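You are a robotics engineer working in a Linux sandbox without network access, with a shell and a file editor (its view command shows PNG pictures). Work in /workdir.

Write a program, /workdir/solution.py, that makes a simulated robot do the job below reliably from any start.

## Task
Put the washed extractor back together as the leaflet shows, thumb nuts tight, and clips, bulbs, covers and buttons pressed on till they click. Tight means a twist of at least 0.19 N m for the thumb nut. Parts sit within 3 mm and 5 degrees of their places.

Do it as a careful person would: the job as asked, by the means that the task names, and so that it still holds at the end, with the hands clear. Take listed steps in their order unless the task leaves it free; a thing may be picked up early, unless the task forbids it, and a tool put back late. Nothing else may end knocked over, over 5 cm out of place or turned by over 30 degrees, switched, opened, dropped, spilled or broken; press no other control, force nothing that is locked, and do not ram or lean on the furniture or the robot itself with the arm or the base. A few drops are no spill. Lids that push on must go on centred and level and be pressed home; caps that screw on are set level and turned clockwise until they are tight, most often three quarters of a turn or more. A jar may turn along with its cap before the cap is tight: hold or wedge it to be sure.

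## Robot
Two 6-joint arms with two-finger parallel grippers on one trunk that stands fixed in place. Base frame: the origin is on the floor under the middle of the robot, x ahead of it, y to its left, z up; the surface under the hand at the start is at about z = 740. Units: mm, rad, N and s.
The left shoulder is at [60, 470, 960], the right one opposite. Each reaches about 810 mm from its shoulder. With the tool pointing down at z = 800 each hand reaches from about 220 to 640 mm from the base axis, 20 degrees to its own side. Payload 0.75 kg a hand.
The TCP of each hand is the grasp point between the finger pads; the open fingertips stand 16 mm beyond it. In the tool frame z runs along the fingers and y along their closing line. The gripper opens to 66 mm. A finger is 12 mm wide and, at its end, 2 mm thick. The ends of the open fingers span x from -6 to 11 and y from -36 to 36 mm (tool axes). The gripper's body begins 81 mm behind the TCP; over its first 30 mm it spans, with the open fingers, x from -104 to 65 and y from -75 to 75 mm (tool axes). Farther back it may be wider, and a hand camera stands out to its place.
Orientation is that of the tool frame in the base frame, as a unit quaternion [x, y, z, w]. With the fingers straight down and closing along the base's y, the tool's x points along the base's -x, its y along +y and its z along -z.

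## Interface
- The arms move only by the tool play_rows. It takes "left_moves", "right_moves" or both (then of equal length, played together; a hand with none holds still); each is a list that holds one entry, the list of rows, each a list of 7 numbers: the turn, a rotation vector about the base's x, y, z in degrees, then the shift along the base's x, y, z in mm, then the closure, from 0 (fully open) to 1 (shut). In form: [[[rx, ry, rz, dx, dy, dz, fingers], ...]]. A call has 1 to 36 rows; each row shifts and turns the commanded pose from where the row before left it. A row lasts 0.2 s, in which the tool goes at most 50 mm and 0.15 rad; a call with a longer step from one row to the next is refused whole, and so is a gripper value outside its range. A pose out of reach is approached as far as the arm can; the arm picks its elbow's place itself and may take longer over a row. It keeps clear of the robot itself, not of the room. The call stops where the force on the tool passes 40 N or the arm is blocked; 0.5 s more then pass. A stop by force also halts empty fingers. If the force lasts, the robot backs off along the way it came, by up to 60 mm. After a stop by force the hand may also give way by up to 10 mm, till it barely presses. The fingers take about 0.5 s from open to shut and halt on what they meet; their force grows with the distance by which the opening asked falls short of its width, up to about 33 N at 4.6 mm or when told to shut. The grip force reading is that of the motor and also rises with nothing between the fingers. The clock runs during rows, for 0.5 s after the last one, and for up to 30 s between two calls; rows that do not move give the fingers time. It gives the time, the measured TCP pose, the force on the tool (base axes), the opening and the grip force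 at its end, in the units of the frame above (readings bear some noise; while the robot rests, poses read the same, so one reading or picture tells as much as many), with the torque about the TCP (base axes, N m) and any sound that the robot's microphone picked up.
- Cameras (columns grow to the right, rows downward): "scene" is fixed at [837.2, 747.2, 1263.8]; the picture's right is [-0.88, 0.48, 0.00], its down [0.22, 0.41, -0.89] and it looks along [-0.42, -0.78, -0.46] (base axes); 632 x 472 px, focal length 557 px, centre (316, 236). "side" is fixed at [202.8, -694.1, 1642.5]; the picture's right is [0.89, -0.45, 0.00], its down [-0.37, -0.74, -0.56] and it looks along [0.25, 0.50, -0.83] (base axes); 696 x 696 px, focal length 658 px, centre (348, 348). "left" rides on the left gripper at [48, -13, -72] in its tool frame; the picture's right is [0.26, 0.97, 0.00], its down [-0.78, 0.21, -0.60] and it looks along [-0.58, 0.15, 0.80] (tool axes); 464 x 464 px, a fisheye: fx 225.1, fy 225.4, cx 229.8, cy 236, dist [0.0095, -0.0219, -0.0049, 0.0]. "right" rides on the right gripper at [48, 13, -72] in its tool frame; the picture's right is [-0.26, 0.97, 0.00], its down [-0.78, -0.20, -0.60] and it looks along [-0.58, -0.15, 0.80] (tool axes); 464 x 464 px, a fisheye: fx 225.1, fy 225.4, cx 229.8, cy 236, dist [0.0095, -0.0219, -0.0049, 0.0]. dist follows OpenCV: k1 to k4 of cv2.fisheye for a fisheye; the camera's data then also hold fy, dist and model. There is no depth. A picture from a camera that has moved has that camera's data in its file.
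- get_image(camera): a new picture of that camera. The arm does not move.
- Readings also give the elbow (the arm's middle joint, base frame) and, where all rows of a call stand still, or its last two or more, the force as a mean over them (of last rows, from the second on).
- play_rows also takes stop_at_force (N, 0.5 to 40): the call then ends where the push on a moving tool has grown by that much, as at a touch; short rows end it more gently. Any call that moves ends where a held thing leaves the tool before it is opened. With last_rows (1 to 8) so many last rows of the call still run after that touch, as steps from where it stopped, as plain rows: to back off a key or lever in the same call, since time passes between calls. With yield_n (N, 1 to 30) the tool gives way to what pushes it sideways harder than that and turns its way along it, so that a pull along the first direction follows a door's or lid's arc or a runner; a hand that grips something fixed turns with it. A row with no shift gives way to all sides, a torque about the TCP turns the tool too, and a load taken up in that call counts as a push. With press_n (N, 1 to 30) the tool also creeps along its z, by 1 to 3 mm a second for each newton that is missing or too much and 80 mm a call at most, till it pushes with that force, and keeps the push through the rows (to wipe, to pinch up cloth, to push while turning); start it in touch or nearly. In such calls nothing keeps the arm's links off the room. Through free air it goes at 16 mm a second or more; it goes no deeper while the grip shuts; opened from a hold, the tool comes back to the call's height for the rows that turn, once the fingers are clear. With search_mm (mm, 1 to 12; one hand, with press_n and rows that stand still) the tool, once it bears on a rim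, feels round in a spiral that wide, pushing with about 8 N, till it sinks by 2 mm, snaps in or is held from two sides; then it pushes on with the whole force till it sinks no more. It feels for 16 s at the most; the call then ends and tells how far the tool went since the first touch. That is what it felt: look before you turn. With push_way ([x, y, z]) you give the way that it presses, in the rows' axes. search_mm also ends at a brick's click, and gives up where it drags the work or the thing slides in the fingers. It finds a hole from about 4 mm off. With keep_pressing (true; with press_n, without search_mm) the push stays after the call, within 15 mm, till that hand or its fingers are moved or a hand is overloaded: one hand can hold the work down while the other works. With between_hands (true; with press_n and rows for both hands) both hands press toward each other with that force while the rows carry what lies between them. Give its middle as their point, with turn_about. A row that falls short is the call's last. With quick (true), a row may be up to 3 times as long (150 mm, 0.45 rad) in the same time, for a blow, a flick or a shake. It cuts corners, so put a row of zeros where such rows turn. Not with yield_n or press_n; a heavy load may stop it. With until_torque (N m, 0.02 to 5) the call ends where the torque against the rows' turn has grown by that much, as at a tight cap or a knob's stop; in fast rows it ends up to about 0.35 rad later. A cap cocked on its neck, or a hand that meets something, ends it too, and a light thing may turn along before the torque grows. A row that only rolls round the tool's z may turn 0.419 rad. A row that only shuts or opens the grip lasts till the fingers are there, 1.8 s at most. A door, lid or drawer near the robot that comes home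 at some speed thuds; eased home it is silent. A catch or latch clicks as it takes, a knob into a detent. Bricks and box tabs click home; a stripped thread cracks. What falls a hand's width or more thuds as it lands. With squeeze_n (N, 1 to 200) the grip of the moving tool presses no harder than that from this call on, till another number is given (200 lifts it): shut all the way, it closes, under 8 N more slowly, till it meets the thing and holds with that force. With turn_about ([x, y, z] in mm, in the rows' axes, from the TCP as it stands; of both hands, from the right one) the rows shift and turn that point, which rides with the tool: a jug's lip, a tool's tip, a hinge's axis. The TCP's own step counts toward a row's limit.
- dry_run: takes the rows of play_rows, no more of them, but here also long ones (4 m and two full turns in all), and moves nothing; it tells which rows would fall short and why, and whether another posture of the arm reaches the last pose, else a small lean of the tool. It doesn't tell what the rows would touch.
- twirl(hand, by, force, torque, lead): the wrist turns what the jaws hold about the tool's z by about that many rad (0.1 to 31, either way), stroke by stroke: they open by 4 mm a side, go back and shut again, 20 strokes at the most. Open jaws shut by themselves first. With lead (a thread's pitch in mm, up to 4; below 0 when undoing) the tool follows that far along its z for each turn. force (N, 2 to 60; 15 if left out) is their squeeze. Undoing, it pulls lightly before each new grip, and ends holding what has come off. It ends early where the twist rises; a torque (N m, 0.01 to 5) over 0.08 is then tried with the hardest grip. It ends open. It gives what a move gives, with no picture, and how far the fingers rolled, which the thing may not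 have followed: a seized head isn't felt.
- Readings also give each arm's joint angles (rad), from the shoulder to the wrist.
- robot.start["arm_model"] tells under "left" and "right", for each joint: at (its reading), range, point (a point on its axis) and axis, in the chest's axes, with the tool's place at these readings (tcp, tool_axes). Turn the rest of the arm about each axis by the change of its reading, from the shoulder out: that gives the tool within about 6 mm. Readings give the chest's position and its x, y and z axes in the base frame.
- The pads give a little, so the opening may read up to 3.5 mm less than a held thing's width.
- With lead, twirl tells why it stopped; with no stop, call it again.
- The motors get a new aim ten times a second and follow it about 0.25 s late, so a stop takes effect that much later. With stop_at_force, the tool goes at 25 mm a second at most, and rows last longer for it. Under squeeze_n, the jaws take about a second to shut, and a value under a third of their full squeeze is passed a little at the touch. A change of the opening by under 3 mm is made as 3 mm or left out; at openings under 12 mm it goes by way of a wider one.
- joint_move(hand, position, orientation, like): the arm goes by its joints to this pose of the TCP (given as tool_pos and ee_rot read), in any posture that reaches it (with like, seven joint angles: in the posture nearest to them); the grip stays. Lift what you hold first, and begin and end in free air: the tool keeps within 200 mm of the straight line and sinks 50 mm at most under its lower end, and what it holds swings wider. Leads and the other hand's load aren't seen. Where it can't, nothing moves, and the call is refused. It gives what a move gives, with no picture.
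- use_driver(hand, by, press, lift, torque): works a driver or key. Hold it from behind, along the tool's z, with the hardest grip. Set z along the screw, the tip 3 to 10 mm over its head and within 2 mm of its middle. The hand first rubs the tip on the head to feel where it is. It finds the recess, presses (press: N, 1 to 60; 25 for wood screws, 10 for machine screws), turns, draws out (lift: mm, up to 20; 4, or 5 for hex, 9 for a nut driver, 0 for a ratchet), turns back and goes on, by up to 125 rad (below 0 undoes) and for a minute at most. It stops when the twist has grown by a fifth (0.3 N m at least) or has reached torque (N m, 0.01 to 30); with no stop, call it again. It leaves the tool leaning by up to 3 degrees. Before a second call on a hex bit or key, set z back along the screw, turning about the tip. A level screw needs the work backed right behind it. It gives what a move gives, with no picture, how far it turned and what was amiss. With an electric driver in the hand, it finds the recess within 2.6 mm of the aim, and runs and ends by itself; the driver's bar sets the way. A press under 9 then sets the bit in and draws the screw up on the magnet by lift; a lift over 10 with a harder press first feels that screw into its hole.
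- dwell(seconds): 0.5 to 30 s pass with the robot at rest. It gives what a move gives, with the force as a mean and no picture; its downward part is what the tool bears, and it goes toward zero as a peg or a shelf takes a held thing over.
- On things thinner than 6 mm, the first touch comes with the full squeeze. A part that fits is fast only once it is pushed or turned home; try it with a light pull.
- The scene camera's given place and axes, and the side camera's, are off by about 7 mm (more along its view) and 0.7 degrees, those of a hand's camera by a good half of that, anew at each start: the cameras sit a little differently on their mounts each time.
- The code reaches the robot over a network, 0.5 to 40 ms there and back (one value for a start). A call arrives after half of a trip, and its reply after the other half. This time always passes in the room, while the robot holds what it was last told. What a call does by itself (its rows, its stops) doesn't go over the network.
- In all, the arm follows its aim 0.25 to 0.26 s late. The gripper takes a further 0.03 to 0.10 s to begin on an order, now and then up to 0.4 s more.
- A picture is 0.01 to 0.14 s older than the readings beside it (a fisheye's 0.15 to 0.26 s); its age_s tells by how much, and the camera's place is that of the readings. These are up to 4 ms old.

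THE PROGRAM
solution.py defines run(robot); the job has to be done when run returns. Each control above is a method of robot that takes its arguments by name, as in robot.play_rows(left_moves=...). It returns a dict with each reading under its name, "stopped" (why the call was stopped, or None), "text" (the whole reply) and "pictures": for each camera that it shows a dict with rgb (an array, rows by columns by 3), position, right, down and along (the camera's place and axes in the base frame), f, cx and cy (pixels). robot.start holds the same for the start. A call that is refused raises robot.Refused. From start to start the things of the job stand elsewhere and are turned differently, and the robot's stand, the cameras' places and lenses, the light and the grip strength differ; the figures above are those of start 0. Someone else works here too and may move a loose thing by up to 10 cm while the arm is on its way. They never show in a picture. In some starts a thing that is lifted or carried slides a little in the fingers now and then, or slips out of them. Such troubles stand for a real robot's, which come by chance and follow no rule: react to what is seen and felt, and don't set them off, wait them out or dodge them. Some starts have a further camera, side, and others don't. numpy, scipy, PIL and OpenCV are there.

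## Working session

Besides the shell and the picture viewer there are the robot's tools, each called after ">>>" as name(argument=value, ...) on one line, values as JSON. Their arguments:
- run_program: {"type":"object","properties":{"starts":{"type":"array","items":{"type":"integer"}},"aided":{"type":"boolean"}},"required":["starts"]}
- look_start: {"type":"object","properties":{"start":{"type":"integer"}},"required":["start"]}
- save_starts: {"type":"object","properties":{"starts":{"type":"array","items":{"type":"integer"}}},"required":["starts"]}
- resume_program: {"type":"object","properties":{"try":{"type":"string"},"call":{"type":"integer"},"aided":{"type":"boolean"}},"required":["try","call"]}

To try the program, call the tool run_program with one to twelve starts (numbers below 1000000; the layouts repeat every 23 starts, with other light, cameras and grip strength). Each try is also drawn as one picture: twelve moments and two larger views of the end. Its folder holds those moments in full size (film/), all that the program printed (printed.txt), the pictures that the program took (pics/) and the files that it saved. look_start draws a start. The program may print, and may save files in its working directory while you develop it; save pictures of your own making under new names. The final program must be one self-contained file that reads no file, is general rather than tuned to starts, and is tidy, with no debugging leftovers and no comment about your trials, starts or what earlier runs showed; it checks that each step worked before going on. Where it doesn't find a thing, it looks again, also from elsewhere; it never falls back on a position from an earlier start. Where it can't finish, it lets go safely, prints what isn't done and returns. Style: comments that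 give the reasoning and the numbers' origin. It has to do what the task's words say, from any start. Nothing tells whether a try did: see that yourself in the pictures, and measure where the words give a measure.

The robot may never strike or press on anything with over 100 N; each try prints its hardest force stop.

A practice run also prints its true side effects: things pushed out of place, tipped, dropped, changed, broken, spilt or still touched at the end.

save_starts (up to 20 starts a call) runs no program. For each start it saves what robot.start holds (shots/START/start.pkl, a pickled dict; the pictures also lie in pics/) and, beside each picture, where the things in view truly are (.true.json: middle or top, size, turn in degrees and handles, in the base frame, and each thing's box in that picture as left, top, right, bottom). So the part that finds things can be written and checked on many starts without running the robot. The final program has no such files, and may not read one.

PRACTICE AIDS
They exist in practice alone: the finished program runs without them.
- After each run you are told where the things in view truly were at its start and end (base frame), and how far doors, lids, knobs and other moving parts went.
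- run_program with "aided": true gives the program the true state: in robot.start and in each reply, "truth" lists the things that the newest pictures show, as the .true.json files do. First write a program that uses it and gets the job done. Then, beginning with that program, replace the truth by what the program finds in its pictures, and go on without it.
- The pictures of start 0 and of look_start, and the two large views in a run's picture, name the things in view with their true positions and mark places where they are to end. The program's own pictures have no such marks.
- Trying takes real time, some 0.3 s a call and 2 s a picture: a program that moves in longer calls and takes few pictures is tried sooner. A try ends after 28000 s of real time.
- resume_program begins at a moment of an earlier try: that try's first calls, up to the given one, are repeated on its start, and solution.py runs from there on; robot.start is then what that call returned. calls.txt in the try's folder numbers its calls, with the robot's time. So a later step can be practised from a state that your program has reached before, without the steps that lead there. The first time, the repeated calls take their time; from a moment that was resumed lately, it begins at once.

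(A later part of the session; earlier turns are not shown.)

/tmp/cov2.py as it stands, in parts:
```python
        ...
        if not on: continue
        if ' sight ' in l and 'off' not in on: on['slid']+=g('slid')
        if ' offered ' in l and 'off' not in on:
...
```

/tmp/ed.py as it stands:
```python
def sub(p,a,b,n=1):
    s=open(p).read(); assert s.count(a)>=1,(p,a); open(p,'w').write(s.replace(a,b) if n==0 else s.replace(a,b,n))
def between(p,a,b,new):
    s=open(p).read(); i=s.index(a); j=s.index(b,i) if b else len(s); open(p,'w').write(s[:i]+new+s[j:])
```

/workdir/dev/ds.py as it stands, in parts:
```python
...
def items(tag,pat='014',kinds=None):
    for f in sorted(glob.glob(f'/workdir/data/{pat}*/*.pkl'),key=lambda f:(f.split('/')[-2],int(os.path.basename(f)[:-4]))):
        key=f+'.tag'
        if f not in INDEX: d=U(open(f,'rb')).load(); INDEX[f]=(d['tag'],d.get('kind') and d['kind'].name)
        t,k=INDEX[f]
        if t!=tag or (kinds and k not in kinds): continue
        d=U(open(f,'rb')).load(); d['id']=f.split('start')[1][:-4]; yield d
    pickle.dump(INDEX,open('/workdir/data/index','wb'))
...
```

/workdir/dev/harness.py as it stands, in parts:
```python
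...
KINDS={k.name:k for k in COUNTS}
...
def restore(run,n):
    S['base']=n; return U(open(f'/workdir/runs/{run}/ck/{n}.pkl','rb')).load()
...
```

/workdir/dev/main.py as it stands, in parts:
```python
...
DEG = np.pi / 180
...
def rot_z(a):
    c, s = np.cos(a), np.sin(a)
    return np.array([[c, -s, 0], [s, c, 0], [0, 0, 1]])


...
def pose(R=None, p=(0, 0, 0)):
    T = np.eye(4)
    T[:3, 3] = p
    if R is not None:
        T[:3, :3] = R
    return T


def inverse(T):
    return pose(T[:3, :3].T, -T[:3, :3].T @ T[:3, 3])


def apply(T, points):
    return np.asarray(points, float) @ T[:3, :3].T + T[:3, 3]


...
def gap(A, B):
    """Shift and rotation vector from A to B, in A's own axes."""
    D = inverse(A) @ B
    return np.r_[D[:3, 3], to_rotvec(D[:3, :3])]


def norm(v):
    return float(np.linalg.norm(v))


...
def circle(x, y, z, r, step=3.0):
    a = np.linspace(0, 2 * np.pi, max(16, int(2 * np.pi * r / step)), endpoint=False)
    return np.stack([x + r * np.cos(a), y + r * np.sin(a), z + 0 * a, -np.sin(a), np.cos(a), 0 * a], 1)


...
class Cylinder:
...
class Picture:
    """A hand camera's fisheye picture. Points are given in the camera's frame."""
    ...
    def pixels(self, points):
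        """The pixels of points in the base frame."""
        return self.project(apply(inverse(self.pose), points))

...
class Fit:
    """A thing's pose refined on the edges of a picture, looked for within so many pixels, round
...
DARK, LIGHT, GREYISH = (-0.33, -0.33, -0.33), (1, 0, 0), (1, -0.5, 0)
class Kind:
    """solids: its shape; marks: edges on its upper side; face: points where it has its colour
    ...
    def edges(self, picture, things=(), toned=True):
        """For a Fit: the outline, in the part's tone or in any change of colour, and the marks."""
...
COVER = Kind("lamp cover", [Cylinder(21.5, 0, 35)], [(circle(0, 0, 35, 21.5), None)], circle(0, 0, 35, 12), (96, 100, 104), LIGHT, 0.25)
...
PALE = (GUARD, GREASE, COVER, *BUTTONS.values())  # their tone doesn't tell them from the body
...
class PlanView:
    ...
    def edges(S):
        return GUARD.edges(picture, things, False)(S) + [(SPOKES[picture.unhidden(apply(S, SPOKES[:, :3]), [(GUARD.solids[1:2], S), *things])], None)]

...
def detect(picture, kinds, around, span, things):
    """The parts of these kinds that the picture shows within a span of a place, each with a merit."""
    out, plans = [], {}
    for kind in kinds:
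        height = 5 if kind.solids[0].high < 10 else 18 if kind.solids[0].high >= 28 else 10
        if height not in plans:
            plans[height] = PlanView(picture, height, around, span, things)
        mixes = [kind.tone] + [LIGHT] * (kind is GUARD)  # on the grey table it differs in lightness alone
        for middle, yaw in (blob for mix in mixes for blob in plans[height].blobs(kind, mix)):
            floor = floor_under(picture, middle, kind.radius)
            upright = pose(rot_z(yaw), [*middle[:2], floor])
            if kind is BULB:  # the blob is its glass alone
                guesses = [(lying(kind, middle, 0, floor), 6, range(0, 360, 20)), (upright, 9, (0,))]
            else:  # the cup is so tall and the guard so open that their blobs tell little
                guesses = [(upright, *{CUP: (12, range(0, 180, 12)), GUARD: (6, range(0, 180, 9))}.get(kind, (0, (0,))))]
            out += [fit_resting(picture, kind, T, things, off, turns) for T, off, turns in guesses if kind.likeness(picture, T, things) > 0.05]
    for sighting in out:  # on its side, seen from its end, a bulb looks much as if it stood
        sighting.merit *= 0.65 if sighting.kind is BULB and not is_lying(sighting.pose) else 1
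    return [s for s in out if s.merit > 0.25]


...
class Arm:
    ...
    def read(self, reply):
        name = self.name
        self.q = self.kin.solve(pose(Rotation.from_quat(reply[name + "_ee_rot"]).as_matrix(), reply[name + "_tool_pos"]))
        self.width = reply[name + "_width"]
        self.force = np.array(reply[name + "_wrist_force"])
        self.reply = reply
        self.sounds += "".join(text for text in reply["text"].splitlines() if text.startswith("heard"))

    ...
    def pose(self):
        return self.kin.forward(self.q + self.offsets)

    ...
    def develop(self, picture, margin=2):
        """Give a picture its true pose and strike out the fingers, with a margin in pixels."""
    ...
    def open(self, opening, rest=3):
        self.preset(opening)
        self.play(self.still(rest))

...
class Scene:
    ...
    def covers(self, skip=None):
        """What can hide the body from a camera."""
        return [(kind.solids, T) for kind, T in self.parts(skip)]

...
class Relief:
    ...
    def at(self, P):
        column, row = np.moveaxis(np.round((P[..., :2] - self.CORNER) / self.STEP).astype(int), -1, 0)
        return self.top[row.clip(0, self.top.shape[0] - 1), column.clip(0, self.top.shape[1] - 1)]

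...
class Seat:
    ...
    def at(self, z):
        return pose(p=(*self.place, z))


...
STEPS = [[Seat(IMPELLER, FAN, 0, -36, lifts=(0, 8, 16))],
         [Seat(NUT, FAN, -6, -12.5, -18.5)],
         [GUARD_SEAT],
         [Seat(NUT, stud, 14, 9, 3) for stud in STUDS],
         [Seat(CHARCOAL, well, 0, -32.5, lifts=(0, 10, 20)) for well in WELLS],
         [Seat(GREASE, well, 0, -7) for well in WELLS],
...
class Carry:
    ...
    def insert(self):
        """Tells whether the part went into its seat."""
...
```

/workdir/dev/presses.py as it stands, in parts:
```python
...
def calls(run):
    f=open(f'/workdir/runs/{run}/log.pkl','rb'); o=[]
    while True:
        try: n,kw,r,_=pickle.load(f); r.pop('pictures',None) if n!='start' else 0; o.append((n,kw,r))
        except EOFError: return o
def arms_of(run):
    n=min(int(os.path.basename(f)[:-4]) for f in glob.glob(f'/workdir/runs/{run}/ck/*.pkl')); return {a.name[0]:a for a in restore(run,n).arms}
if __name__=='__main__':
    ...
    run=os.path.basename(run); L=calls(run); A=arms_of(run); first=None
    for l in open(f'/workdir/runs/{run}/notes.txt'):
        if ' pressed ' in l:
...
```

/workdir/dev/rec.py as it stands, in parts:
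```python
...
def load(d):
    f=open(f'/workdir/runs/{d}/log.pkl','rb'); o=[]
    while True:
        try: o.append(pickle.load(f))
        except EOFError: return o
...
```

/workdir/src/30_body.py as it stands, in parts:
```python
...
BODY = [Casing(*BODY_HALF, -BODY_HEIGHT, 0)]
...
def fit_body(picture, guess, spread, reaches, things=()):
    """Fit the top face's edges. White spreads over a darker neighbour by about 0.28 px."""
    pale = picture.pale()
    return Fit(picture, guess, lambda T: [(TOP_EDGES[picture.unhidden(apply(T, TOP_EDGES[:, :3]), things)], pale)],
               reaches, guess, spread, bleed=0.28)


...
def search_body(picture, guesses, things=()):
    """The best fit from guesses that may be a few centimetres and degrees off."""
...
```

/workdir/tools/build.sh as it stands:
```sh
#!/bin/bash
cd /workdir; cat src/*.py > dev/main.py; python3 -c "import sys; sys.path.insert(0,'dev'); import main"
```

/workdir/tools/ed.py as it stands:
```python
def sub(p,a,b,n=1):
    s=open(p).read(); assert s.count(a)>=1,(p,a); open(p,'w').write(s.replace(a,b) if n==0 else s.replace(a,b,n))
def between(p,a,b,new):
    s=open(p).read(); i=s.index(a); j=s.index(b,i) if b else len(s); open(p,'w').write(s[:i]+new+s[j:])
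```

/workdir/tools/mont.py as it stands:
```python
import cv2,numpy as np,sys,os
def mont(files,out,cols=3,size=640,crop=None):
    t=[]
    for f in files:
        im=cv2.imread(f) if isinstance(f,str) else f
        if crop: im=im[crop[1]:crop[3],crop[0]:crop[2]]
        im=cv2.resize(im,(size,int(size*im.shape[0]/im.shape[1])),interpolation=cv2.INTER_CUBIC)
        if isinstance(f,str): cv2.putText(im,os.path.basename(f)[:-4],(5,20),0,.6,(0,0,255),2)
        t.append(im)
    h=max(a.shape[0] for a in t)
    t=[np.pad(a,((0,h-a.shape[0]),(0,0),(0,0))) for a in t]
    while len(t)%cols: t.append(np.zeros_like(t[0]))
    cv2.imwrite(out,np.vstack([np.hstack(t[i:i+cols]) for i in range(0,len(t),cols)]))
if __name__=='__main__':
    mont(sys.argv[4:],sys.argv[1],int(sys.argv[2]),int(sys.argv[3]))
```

```bash
cd /workdir && sed -i "s/if ' sight ' in l and 'off' not in on/if ' sight ' in l and 'slid=' in l and 'off' not in on/" /tmp/cov2.py; python3 /tmp/cov2.py 2>&1 | sed "s/'//g" | cut -c1-200; python3 - <<'E'
import sys; sys.path.insert(0,'/workdir/tools')
from mont import mont
import glob
f=[g for p in ('1215_sight','1218_sight','1233_inspect','1269_inspect','1282_sight','1286_sight') for g in glob.glob(f'/workdir/runs/022_start111/o/{p}.jpg')]
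mont(f,'/workdir/v/m1.png',3,600,(270,180,650,560))
E
```

```text
cover l 23 off [0.5 0.0 0.0]±[1.0 0.5 0.1] rel [-0.7 -0.4 -0.0]±[1.4 1.2 0.0] ins [-0.5 -0.6 -0.0]±[0.6 1.1 0.0] slid [-0.3 0.2 -0.9]±[0.8 0.3 1.2] z -2.3 -3.8
cover r 28 off [0.1 0.1 -0.0]±[0.7 0.4 0.0] rel [-0.2 0.4 -0.0]±[1.3 1.1 0.0] ins [-0.3 0.3 -0.0]±[0.8 0.8 0.0] slid [-0.2 -0.2 -0.8]±[0.8 0.1 0.9] z -2.5 -3.5
bulb l 21 off [0.0 0.0 0.0]±[0.5 0.3 0.0] rel [-0.7 -0.9 -0.0]±[0.9 0.8 0.0] ins [-0.3 -0.9 -0.0]±[0.4 0.7 0.0] slid [-0.3 0.3 -0.3]±[0.4 0.1 0.5] z -2.4 -2.7
bulb r 29 off [-0.1 -0.0 0.0]±[0.6 0.4 0.0] rel [-0.2 0.5 0.0]±[0.8 1.1 0.0] ins [0.0 0.4 0.0]±[0.4 0.8 0.0] slid [-0.3 -0.3 -0.7]±[0.5 0.1 0.6] z -2.0 -3.0
clip l 18 off [0.1 0.0 -0.0]±[1.2 0.4 0.1] rel [-0.7 -0.0 0.0]±[0.4 0.4 0.1] ins [0.1 -0.2 -0.0]±[0.2 0.1 0.0] slid [-0.6 0.2 0.7]±[0.4 0.1 0.7] z -2.3 -1.6
clip r 25 off [-0.2 -0.1 0.0]±[0.5 0.5 0.0] rel [-0.4 -0.1 0.0]±[0.5 0.6 0.0] ins [0.0 -0.0 0.0]±[0.1 0.1 0.0] slid [-0.3 -0.3 0.4]±[0.6 0.1 0.5] z -1.9 -1.6
button l 38 off [-0.1 0.1 -0.0]±[0.8 0.3 0.0] rel [-1.0 0.4 0.0]±[1.2 0.6 0.1] ins [0.4 -0.1 0.0]±[0.6 0.4 0.1] slid [-0.4 0.2 0.4]±[1.5 0.2 1.1] z -3.4 -2.2
button r 15 off [-0.2 -0.2 0.0]±[0.6 0.4 0.0] rel [-0.0 -0.3 0.0]±[2.9 1.1 0.1] ins [0.6 0.3 -0.0]±[0.7 0.4 0.0] slid [-0.4 -0.3 0.2]±[0.7 0.1 0.8] z -2.7 -1.7
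55 r [[-0.6 -0.0]6.4, [-2.3 -0.5]5.3, [-4.1 0.3]3.4, [-4.1 0.3]3.2] rel [2.1 2.0] -2.0 slid [0.5 0.1 -1.6 -0.9 -0.7 0.0]
59 r [[0.2 -0.5]5.7, [-0.7 -0.6]5.6, [-1.1 -0.7]5.3, [-1.3 -0.8]5.1, [-2.0 -1.4]4.3] rel [-0.8 2.9] -3.4 slid [-0.3 -0.3 0.1 -0.2 -1.0 0.0]
63 r [[-0.5 0.5]5.9, [-2.0 1.1]3.7, [-2.3 0.9]3.0, [-2.4 0.8]3.0, [-2.4 0.8]2.9] rel [-2.1 1.0] 2.8 slid [0.9 0.0 -1.2 -0.3 0.2 0.0]
65 l [[0.8 0.1]5.4, [-0.4 -0.0]5.1, [-1.4 0.1]4.7, [-2.4 -1.9]-1.6] rel [-0.9 -2.3] -3.5 slid [-0.8 0.0 -0.2 1.0 -3.4 0.1]
66 r [[0.0 -0.2]4.1, [-0.2 -0.3]3.4, [-0.3 -0.2]3.3, [-1.8 0.2]2.5] rel [0.3 1.8] -6.4 slid [-0.6 -0.2 -0.5 0.5 -0.1 0.0]
68 l [[2.0 0.2]5.2, [-3.2 -1.2]2.6, [-3.2 -1.2]2.5, [-1.7 -1.0]-1.7] rel [-0.7 -1.6] -3.1 slid [-0.5 0.0 0.2 0.8 -3.3 0.0]
70 l [[-2.5 -0.0]6.3, [-3.0 0.1]3.1, [-2.4 -0.4]2.3] rel [1.2 -0.8] -2.8 slid [0.8 0.4 -1.4 -1.1 0.5 0.0]
71 l [[-0.8 0.2]4.9, [-0.1 0.2]2.8, [-0.7 -0.3]-1.8] rel [-1.3 -0.2] -3.3 slid [-2.1 0.9 -0.6 0.6 -0.4 0.0]
74 l [[-0.1 0.2]3.6, [-0.7 0.4]3.1, [-2.4 1.3]-2.5] rel [-2.7 1.5] -3.8 slid [-0.3 0.8 1.2 0.4 0.0 0.0]
76 r [[-1.4 -0.1]7.2, [-0.8 0.5]3.1, [-0.9 0.2]2.4] rel [0.1 1.4] -3.1 slid [-0.4 -0.3 0.4 -0.7 -0.3 0.3]
80 r [[0.1 0.3]7.2, [0.6 -0.2]3.1, [0.6 -0.2]3.0, [-1.6 -0.2]-1.5] rel [-2.5 -0.1] -3.3 slid [-0.1 -0.4 0.0 0.2 1.0 0.0]
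87 l [[-1.4 0.0]5.3, [-2.2 0.5]4.1, [-2.2 0.7]4.0, [-1.2 1.6]-0.4] rel [-2.7 2.2] -2.2 slid [-0.8 0.4 -2.1 0.1 -1.6 0.0]
90 r [[0.3 0.6]4.4, [-0.7 0.6]3.3, [-2.0 1.1]1.3] rel [0.3 0.9] -2.5 slid [0.1 -0.2 -0.7 0.1 -2.0 0.0]
91 r [[-2.1 0.0]7.5, [-0.4 0.1]5.0, [-2.7 -0.2]6.4, [-1.9 -0.1]4.4, [-2.0 -0.1]4.3, [-2.8 -0.2]3.3, [-3.2 -0.3]2.9] rel [0.6 1.2] -9.1 slid [0.0 -0.2 -1.2 0.1 -2.5 0.0]
111 r [[-1.1 -0.1]4.8, [-2.3 -0.6]3.9, [-2.9 -0.5]3.2, [-3.3 -0.5]2.8, [-3.3 -0.7]2.4] rel [-3.5 -0.2] 1.6 slid [-0.3 -0.2 -0.1 -0.1 -1.2 0.0]
111 r [[-1.0 0.3]5.3, [-1.8 0.4]5.2, [-2.7 0.2]4.5, [0.3 0.5]4.3, [-0.1 0.8]4.0, [-1.4 1.8]3.1, [-2.2 2.0]2.7, [-1.8 2.0]1.7] rel [0.7 1.8] -2.7 slid [0.0 -0.2 -0.9 0.1 -1.2 0.0]
112 r [[-0.7 -0.3]6.0, [-1.7 -0.0]2.7, [-1.0 0.6]-1.2] rel [-1.2 0.6] -2.7 slid [-1.1 -0.1 0.3 0.4 0.3 0.0]
```

View /workdir/v/m1.png

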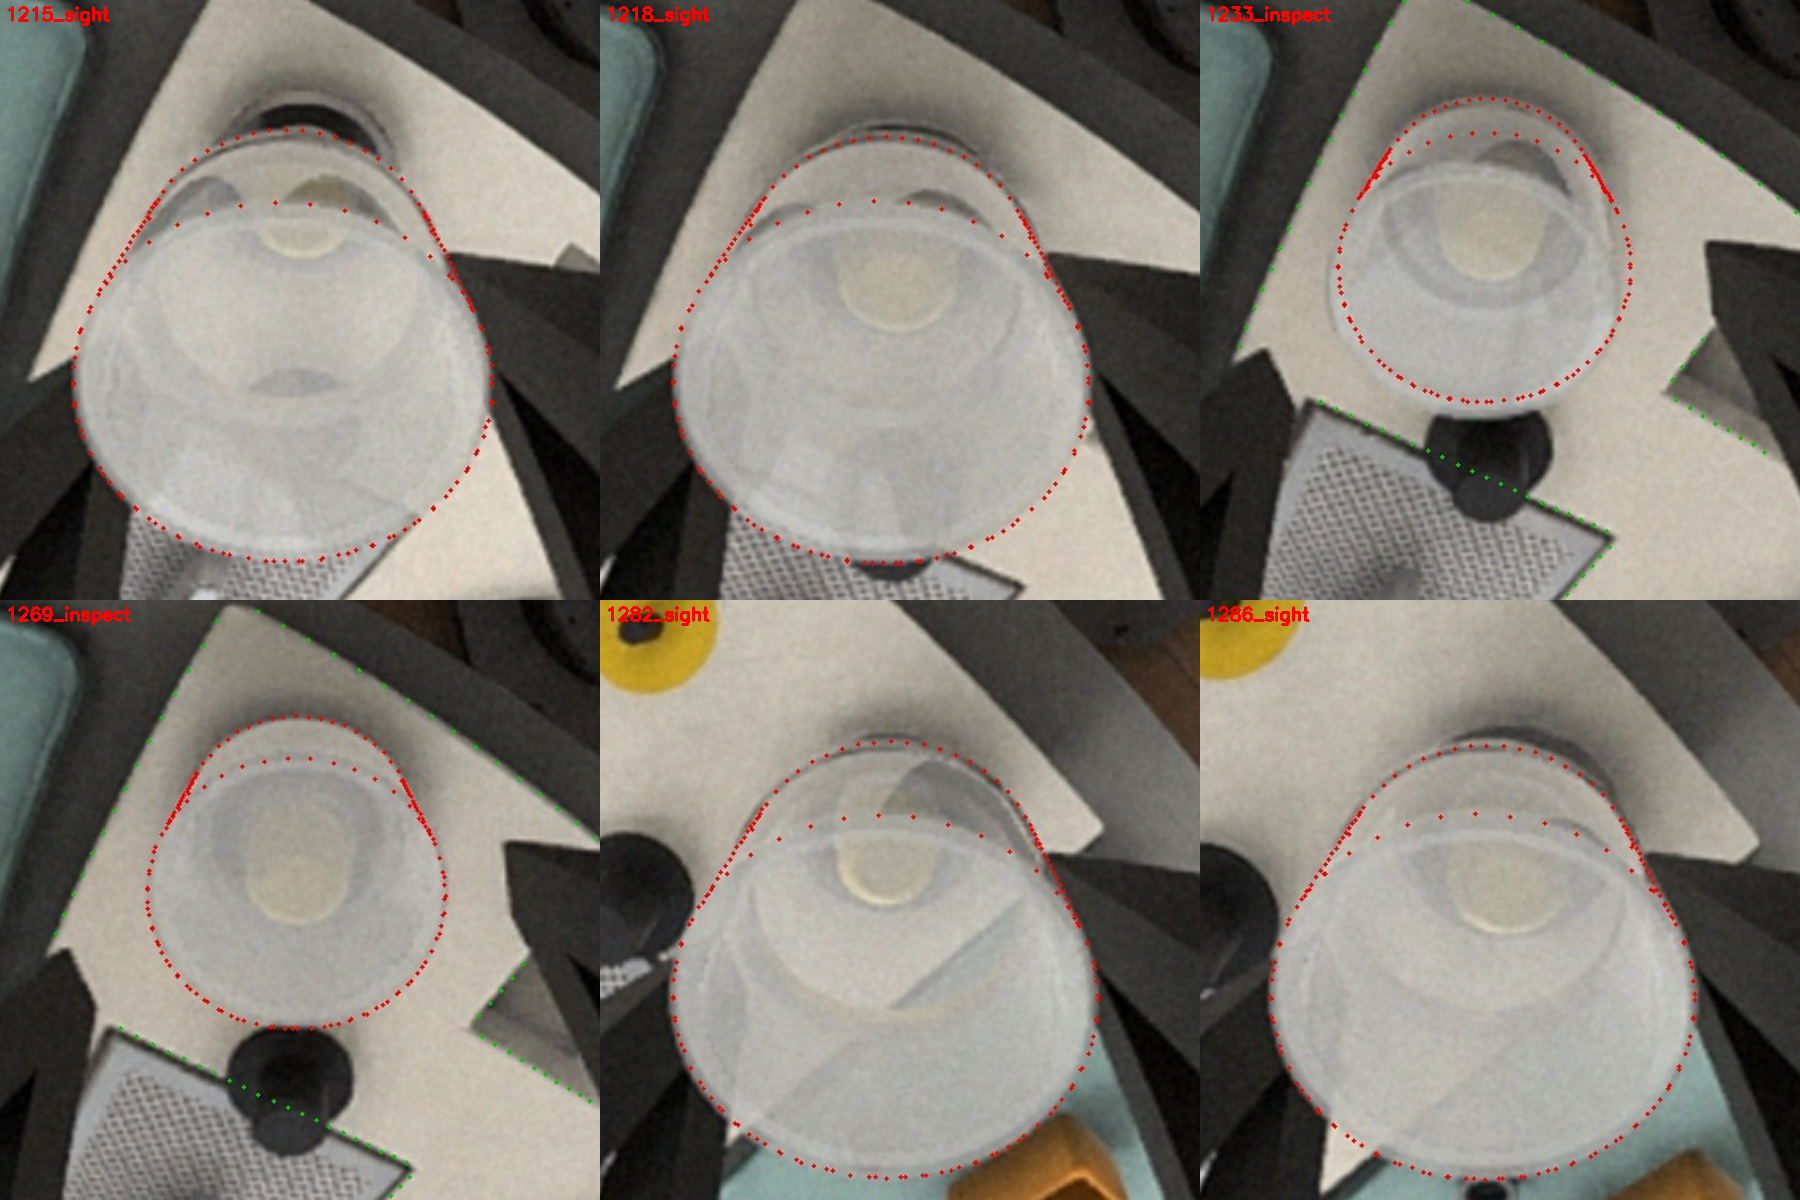

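```bash
cd /workdir && cat > /tmp/seats.py <<'E'
import sys; sys.path.insert(0,'/workdir/dev')
from presses import *
import collections
out=collections.defaultdict(list); sizes={}
for d in sorted(glob.glob('/workdir/runs/01[67]_*')+glob.glob('/workdir/runs/022_*')):
    own=collections.defaultdict(set)
    for n,kw,r in calls(os.path.basename(d)):
        tr=r.get('truth') or []; b=[t for t in tr if 'extractor' in t['name']]
        if not b or n!='get_image': continue
        b=b[0]; sizes[b['name']]=b['size']; T=pose(rot_z(b['yaw']*DEG),[*b['centre'][:2],792.3])
        for t in tr:
            sizes.setdefault(t['name'],t['size']); p=apply(inverse(T),t['centre'])
            for st in STEPS:
                for s in st:
                    if s.kind.name.split()[-1] in t['name'] and norm(p[:2]-s.place)<5 and abs(p[2]-s.depth-s.kind.height/2)<2: own[s.kind.name,tuple(s.place.tolist())].add(tuple(p.round(2)))
    for k,v in own.items(): out[k].append(np.mean(list(v),0))
for k,v in sorted(out.items()): print(k,len(v),np.mean(v,0).round(2).tolist(),np.std(v,0).round(2).tolist())
print(sizes)
E
python3 /tmp/seats.py
```

```text
('bulb', (-148.0, -81.0)) 25 [-148.06, -83.05, 14.7] [0.5, 0.68, 0.0]
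('bulb', (148.0, -81.0)) 25 [148.05, -82.98, 14.7] [0.48, 0.63, 0.0]
('charcoal filter', (-120.0, 32.3)) 26 [-120.01, 32.14, -21.06] [0.95, 1.04, 0.23]
('charcoal filter', (120.0, 32.3)) 25 [119.46, 32.51, -21.19] [0.74, 0.6, 0.15]
('clip', (-120.0, -32.7)) 26 [-120.01, -33.05, 9.7] [0.38, 0.57, 0.0]
('clip', (120.0, -32.7)) 26 [119.9, -32.9, 9.7] [0.35, 0.5, 0.0]
('grease cup', (62.1, -82.8)) 25 [61.49, -83.06, -2.23] [1.02, 0.92, 0.15]
('grease filter', (-120.0, 32.3)) 26 [-119.98, 32.0, 4.07] [0.61, 0.8, 0.29]
('grease filter', (120.0, 32.3)) 25 [119.63, 32.11, 4.07] [0.8, 0.7, 0.29]
('guard', (0.0, 32.3)) 26 [-0.05, 31.97, 9.75] [0.72, 0.8, 0.11]
('impeller', (0.0, 32.3)) 24 [0.09, 31.85, -22.26] [0.3, 0.41, 0.08]
('lamp cover', (-148.0, -81.0)) 26 [-148.03, -83.06, 17.72] [0.51, 0.67, 0.1]
('lamp cover', (148.0, -81.0)) 1 [148.08, -82.6, 17.7] [0.0, 0.0, 0.0]
('thumb nut', (0.0, -32.7)) 25 [-0.07, -32.95, 10.98] [0.24, 0.1, 0.13]
('thumb nut', (0.0, 32.3)) 25 [-0.0, 31.91, -10.7] [0.22, 0.1, 0.18]
('thumb nut', (0.0, 97.3)) 22 [-0.0, 96.95, 11.13] [0.39, 0.14, 0.2]
{'countertop extractor': [360.0, 226.0, 66.0], 'fan impeller': [100.0, 100.0, 28.0], 'fan guard': [114.0, 152.0, 20.0], 'charcoal filter': [68.0, 110.0, 23.0], 'grease filter': [80.0, 110.0, 22.0], 'grease cup': [60.0, 34.0, 32.0], 'thumb nut': [25.0, 25.0, 15.0], 'filter clip': [29.0, 29.0, 19.0], 'plug-in bulb': [16.0, 16.0, 29.0], 'lamp cover': [44.0, 44.0, 35.0]}
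```

```bash
cd /workdir && sed -i 's/^SOCKETS = .*/SOCKETS = [(-148.0, -82.7), (148.0, -82.7)]/' src/30_body.py && bash tools/build.sh && cat > /tmp/insp.py <<'E'
import sys; sys.path.insert(0,'/workdir/dev')
from presses import *
import collections
out=collections.defaultdict(list)
C2=Kind("c22", [Cylinder(22, 0, 35)], [(circle(0, 0, 35, 22), None)], circle(0, 0, 35, 12), (96, 100, 104), LIGHT, 0.25)
C3=Kind("c22top", [Cylinder(22, 0, 35)], [(circle(0, 0, 35, 21), None)], circle(0, 0, 35, 12), (96, 100, 104), LIGHT, 0.25)
C4=Kind("c22none", [Cylinder(22, 0, 35)], [], circle(0, 0, 35, 12), (96, 100, 104), LIGHT, 0.25)
for d in sorted(glob.glob('/workdir/runs/017_*')+glob.glob('/workdir/runs/022_*')):
    run=os.path.basename(d); L=load(run); cks=sorted(int(os.path.basename(f)[:-4]) for f in glob.glob(d+'/ck/*.pkl')); snap=False
    for l in open(d+'/notes.txt'):
        w=l.split()
        if 'snap' in l: snap=True
        if ' MOVE ' in l: snap=False
        if ' inspect ' in l and snap:
            n=int(w[0]); job=restore(run,max(c for c in cks if c<n)); a={x.name[0]:x for x in job.arms}[w[2]]
            while L[n][0]!='get_image': n-=1
            if L[n-1][0]=='get_image': n-=1
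            a.read(L[n-1][2]); p=a.develop(Picture(L[n][2]['pictures'][a.name])); kind=KINDS[l.split(' inspect ')[1].split(' at=')[0]]
            f=search_body(p,[job.scene.body],job.scene.covers())
            if f.support<.8: continue
            B=fit_body(p,f.pose,[3]*3+[.4*DEG]*3,(4,3,2,2),job.scene.covers()).pose
            seat=min((s for st in STEPS for s in st if s.kind is kind),key=lambda s:norm(apply(B,(*s.place,0))-a.pose[:3,3])); g=B@seat.at(0)
            for k in [kind]+[C2,C3,C4]*(kind is COVER):
              for sp,name in (([2,2,4],'free'),([2,2,.05],'z0')):
                f=Fit(p,g,k.edges(p,[(BODY,B)],kind not in PALE and k is kind),(6,4,3,2),g,sp+[.01,.01,.02],doubt=.3)
                out[k.name,name].append(np.r_[gap(g,f.pose)[:3]*[np.sign(seat.place[0]) if 'button' not in k.name else 1,1,1],f.support])
for k,v in sorted(out.items()): print(k,len(v),np.median(v,0).round(2).tolist(),np.std(v,0).round(2).tolist())
E
python3 /tmp/insp.py
```

```text
('bulb', 'free') 24 [-0.32, 1.09, -0.9, 0.88] [0.45, 1.21, 1.14, 0.05]
('bulb', 'z0') 24 [-0.3, 0.41, -0.0, 0.86] [0.26, 1.47, 0.03, 0.05]
('c22', 'free') 28 [-0.86, 1.8, -4.41, 0.75] [0.7, 1.23, 2.07, 0.1]
('c22', 'z0') 28 [-0.12, 0.51, -0.0, 0.53] [0.66, 0.96, 0.01, 0.13]
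('c22none', 'free') 28 [-0.95, 1.57, -4.18, 0.76] [0.7, 1.31, 2.72, 0.11]
('c22none', 'z0') 28 [-0.73, 1.25, 0.0, 0.59] [0.62, 1.24, 0.02, 0.09]
('c22top', 'free') 28 [-0.85, 1.94, -3.86, 0.7] [0.7, 1.15, 1.93, 0.1]
('c22top', 'z0') 28 [-0.61, 1.02, 0.02, 0.56] [0.58, 1.17, 0.03, 0.1]
('clip', 'free') 28 [-0.0, -0.12, -0.7, 0.85] [0.13, 0.24, 0.35, 0.05]
('clip', 'z0') 28 [-0.02, -0.18, -0.0, 0.81] [0.1, 0.09, 0.0, 0.06]
('green button', 'free') 13 [0.43, -0.2, -0.89, 0.75] [1.39, 1.75, 3.93, 0.11]
('green button', 'z0') 13 [0.06, -0.71, -0.0, 0.79] [0.8, 0.46, 0.01, 0.07]
('guard', 'free') 4 [0.0, 0.06, 0.31, 0.61] [0.0, 0.34, 0.34, 0.06]
('guard', 'z0') 4 [0.0, 0.05, 0.0, 0.63] [0.0, 0.39, 0.0, 0.08]
('lamp cover', 'free') 28 [-0.4, 1.86, -2.69, 0.77] [0.45, 1.44, 2.3, 0.09]
('lamp cover', 'z0') 28 [-0.08, 0.63, -0.0, 0.73] [0.55, 1.26, 0.02, 0.14]
('red button', 'free') 14 [0.33, -0.12, -1.54, 0.78] [1.01, 1.08, 2.15, 0.08]
('red button', 'z0') 14 [-1.17, -1.02, -0.01, 0.77] [0.64, 0.29, 0.0, 0.03]
('yellow button', 'free') 11 [-0.05, -0.02, -1.83, 0.82] [0.54, 0.27, 0.68, 0.04]
('yellow button', 'z0') 11 [-0.73, -0.87, -0.0, 0.78] [0.35, 0.26, 0.0, 0.03]
```

```bash
cd /workdir && python3 - <<'E'
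import sys; sys.path.insert(0,'tools')
from ed import *
sub('/tmp/insp.py',"            for k in [kind]+","""            if kind is BULB:
                im=cv2.resize(p.raw[...,::-1],None,fx=4,fy=4,interpolation=cv2.INTER_CUBIC)
                for E in [E for E,_ in kind.edges(p)(g)]+[circle(0,0,4,17.5),circle(0,0,9,10.5)]:
                    for u in p.pixels(apply(g,E[:,:3])): cv2.circle(im,tuple(((u+.5)*4-.5).round().astype(int)),1,(0,0,255),-1)
                u=(p.pixels(g[None,:3,3])[0]*4).astype(int); im=np.pad(im,((200,200),(200,200),(0,0)))[u[1]+60:u[1]+400,u[0]+30:u[0]+370].copy(); cv2.putText(im,run[9:]+w[2],(2,20),0,.7,(0,0,255),2); ims.append(im)
            for k in [kind]+""")
sub('/tmp/insp.py',"out=collections.defaultdict(list)","out=collections.defaultdict(list); ims=[]")
sub('/tmp/insp.py',"for k,v in sorted(out.items()): print","from mont_ import mont; mont(ims[:15],'/workdir/v/m1.png',5,340); print(np.array(out['bulb','z0'])[:15,:2].round(1).tolist())\nfor k,v in []: print")
E
python3 /tmp/insp.py
```

```text
[[0.2, 1.8], [-0.5, 0.0], [-0.5, 2.6], [-0.3, -0.0], [-0.3, -0.2], [-0.5, 0.0], [0.3, 1.2], [-0.4, 3.3], [-0.2, -0.1], [0.0, -0.0], [-0.6, 3.6], [-0.3, 2.5], [-0.4, 2.0], [-0.3, -0.0], [-0.5, 3.5]]
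```

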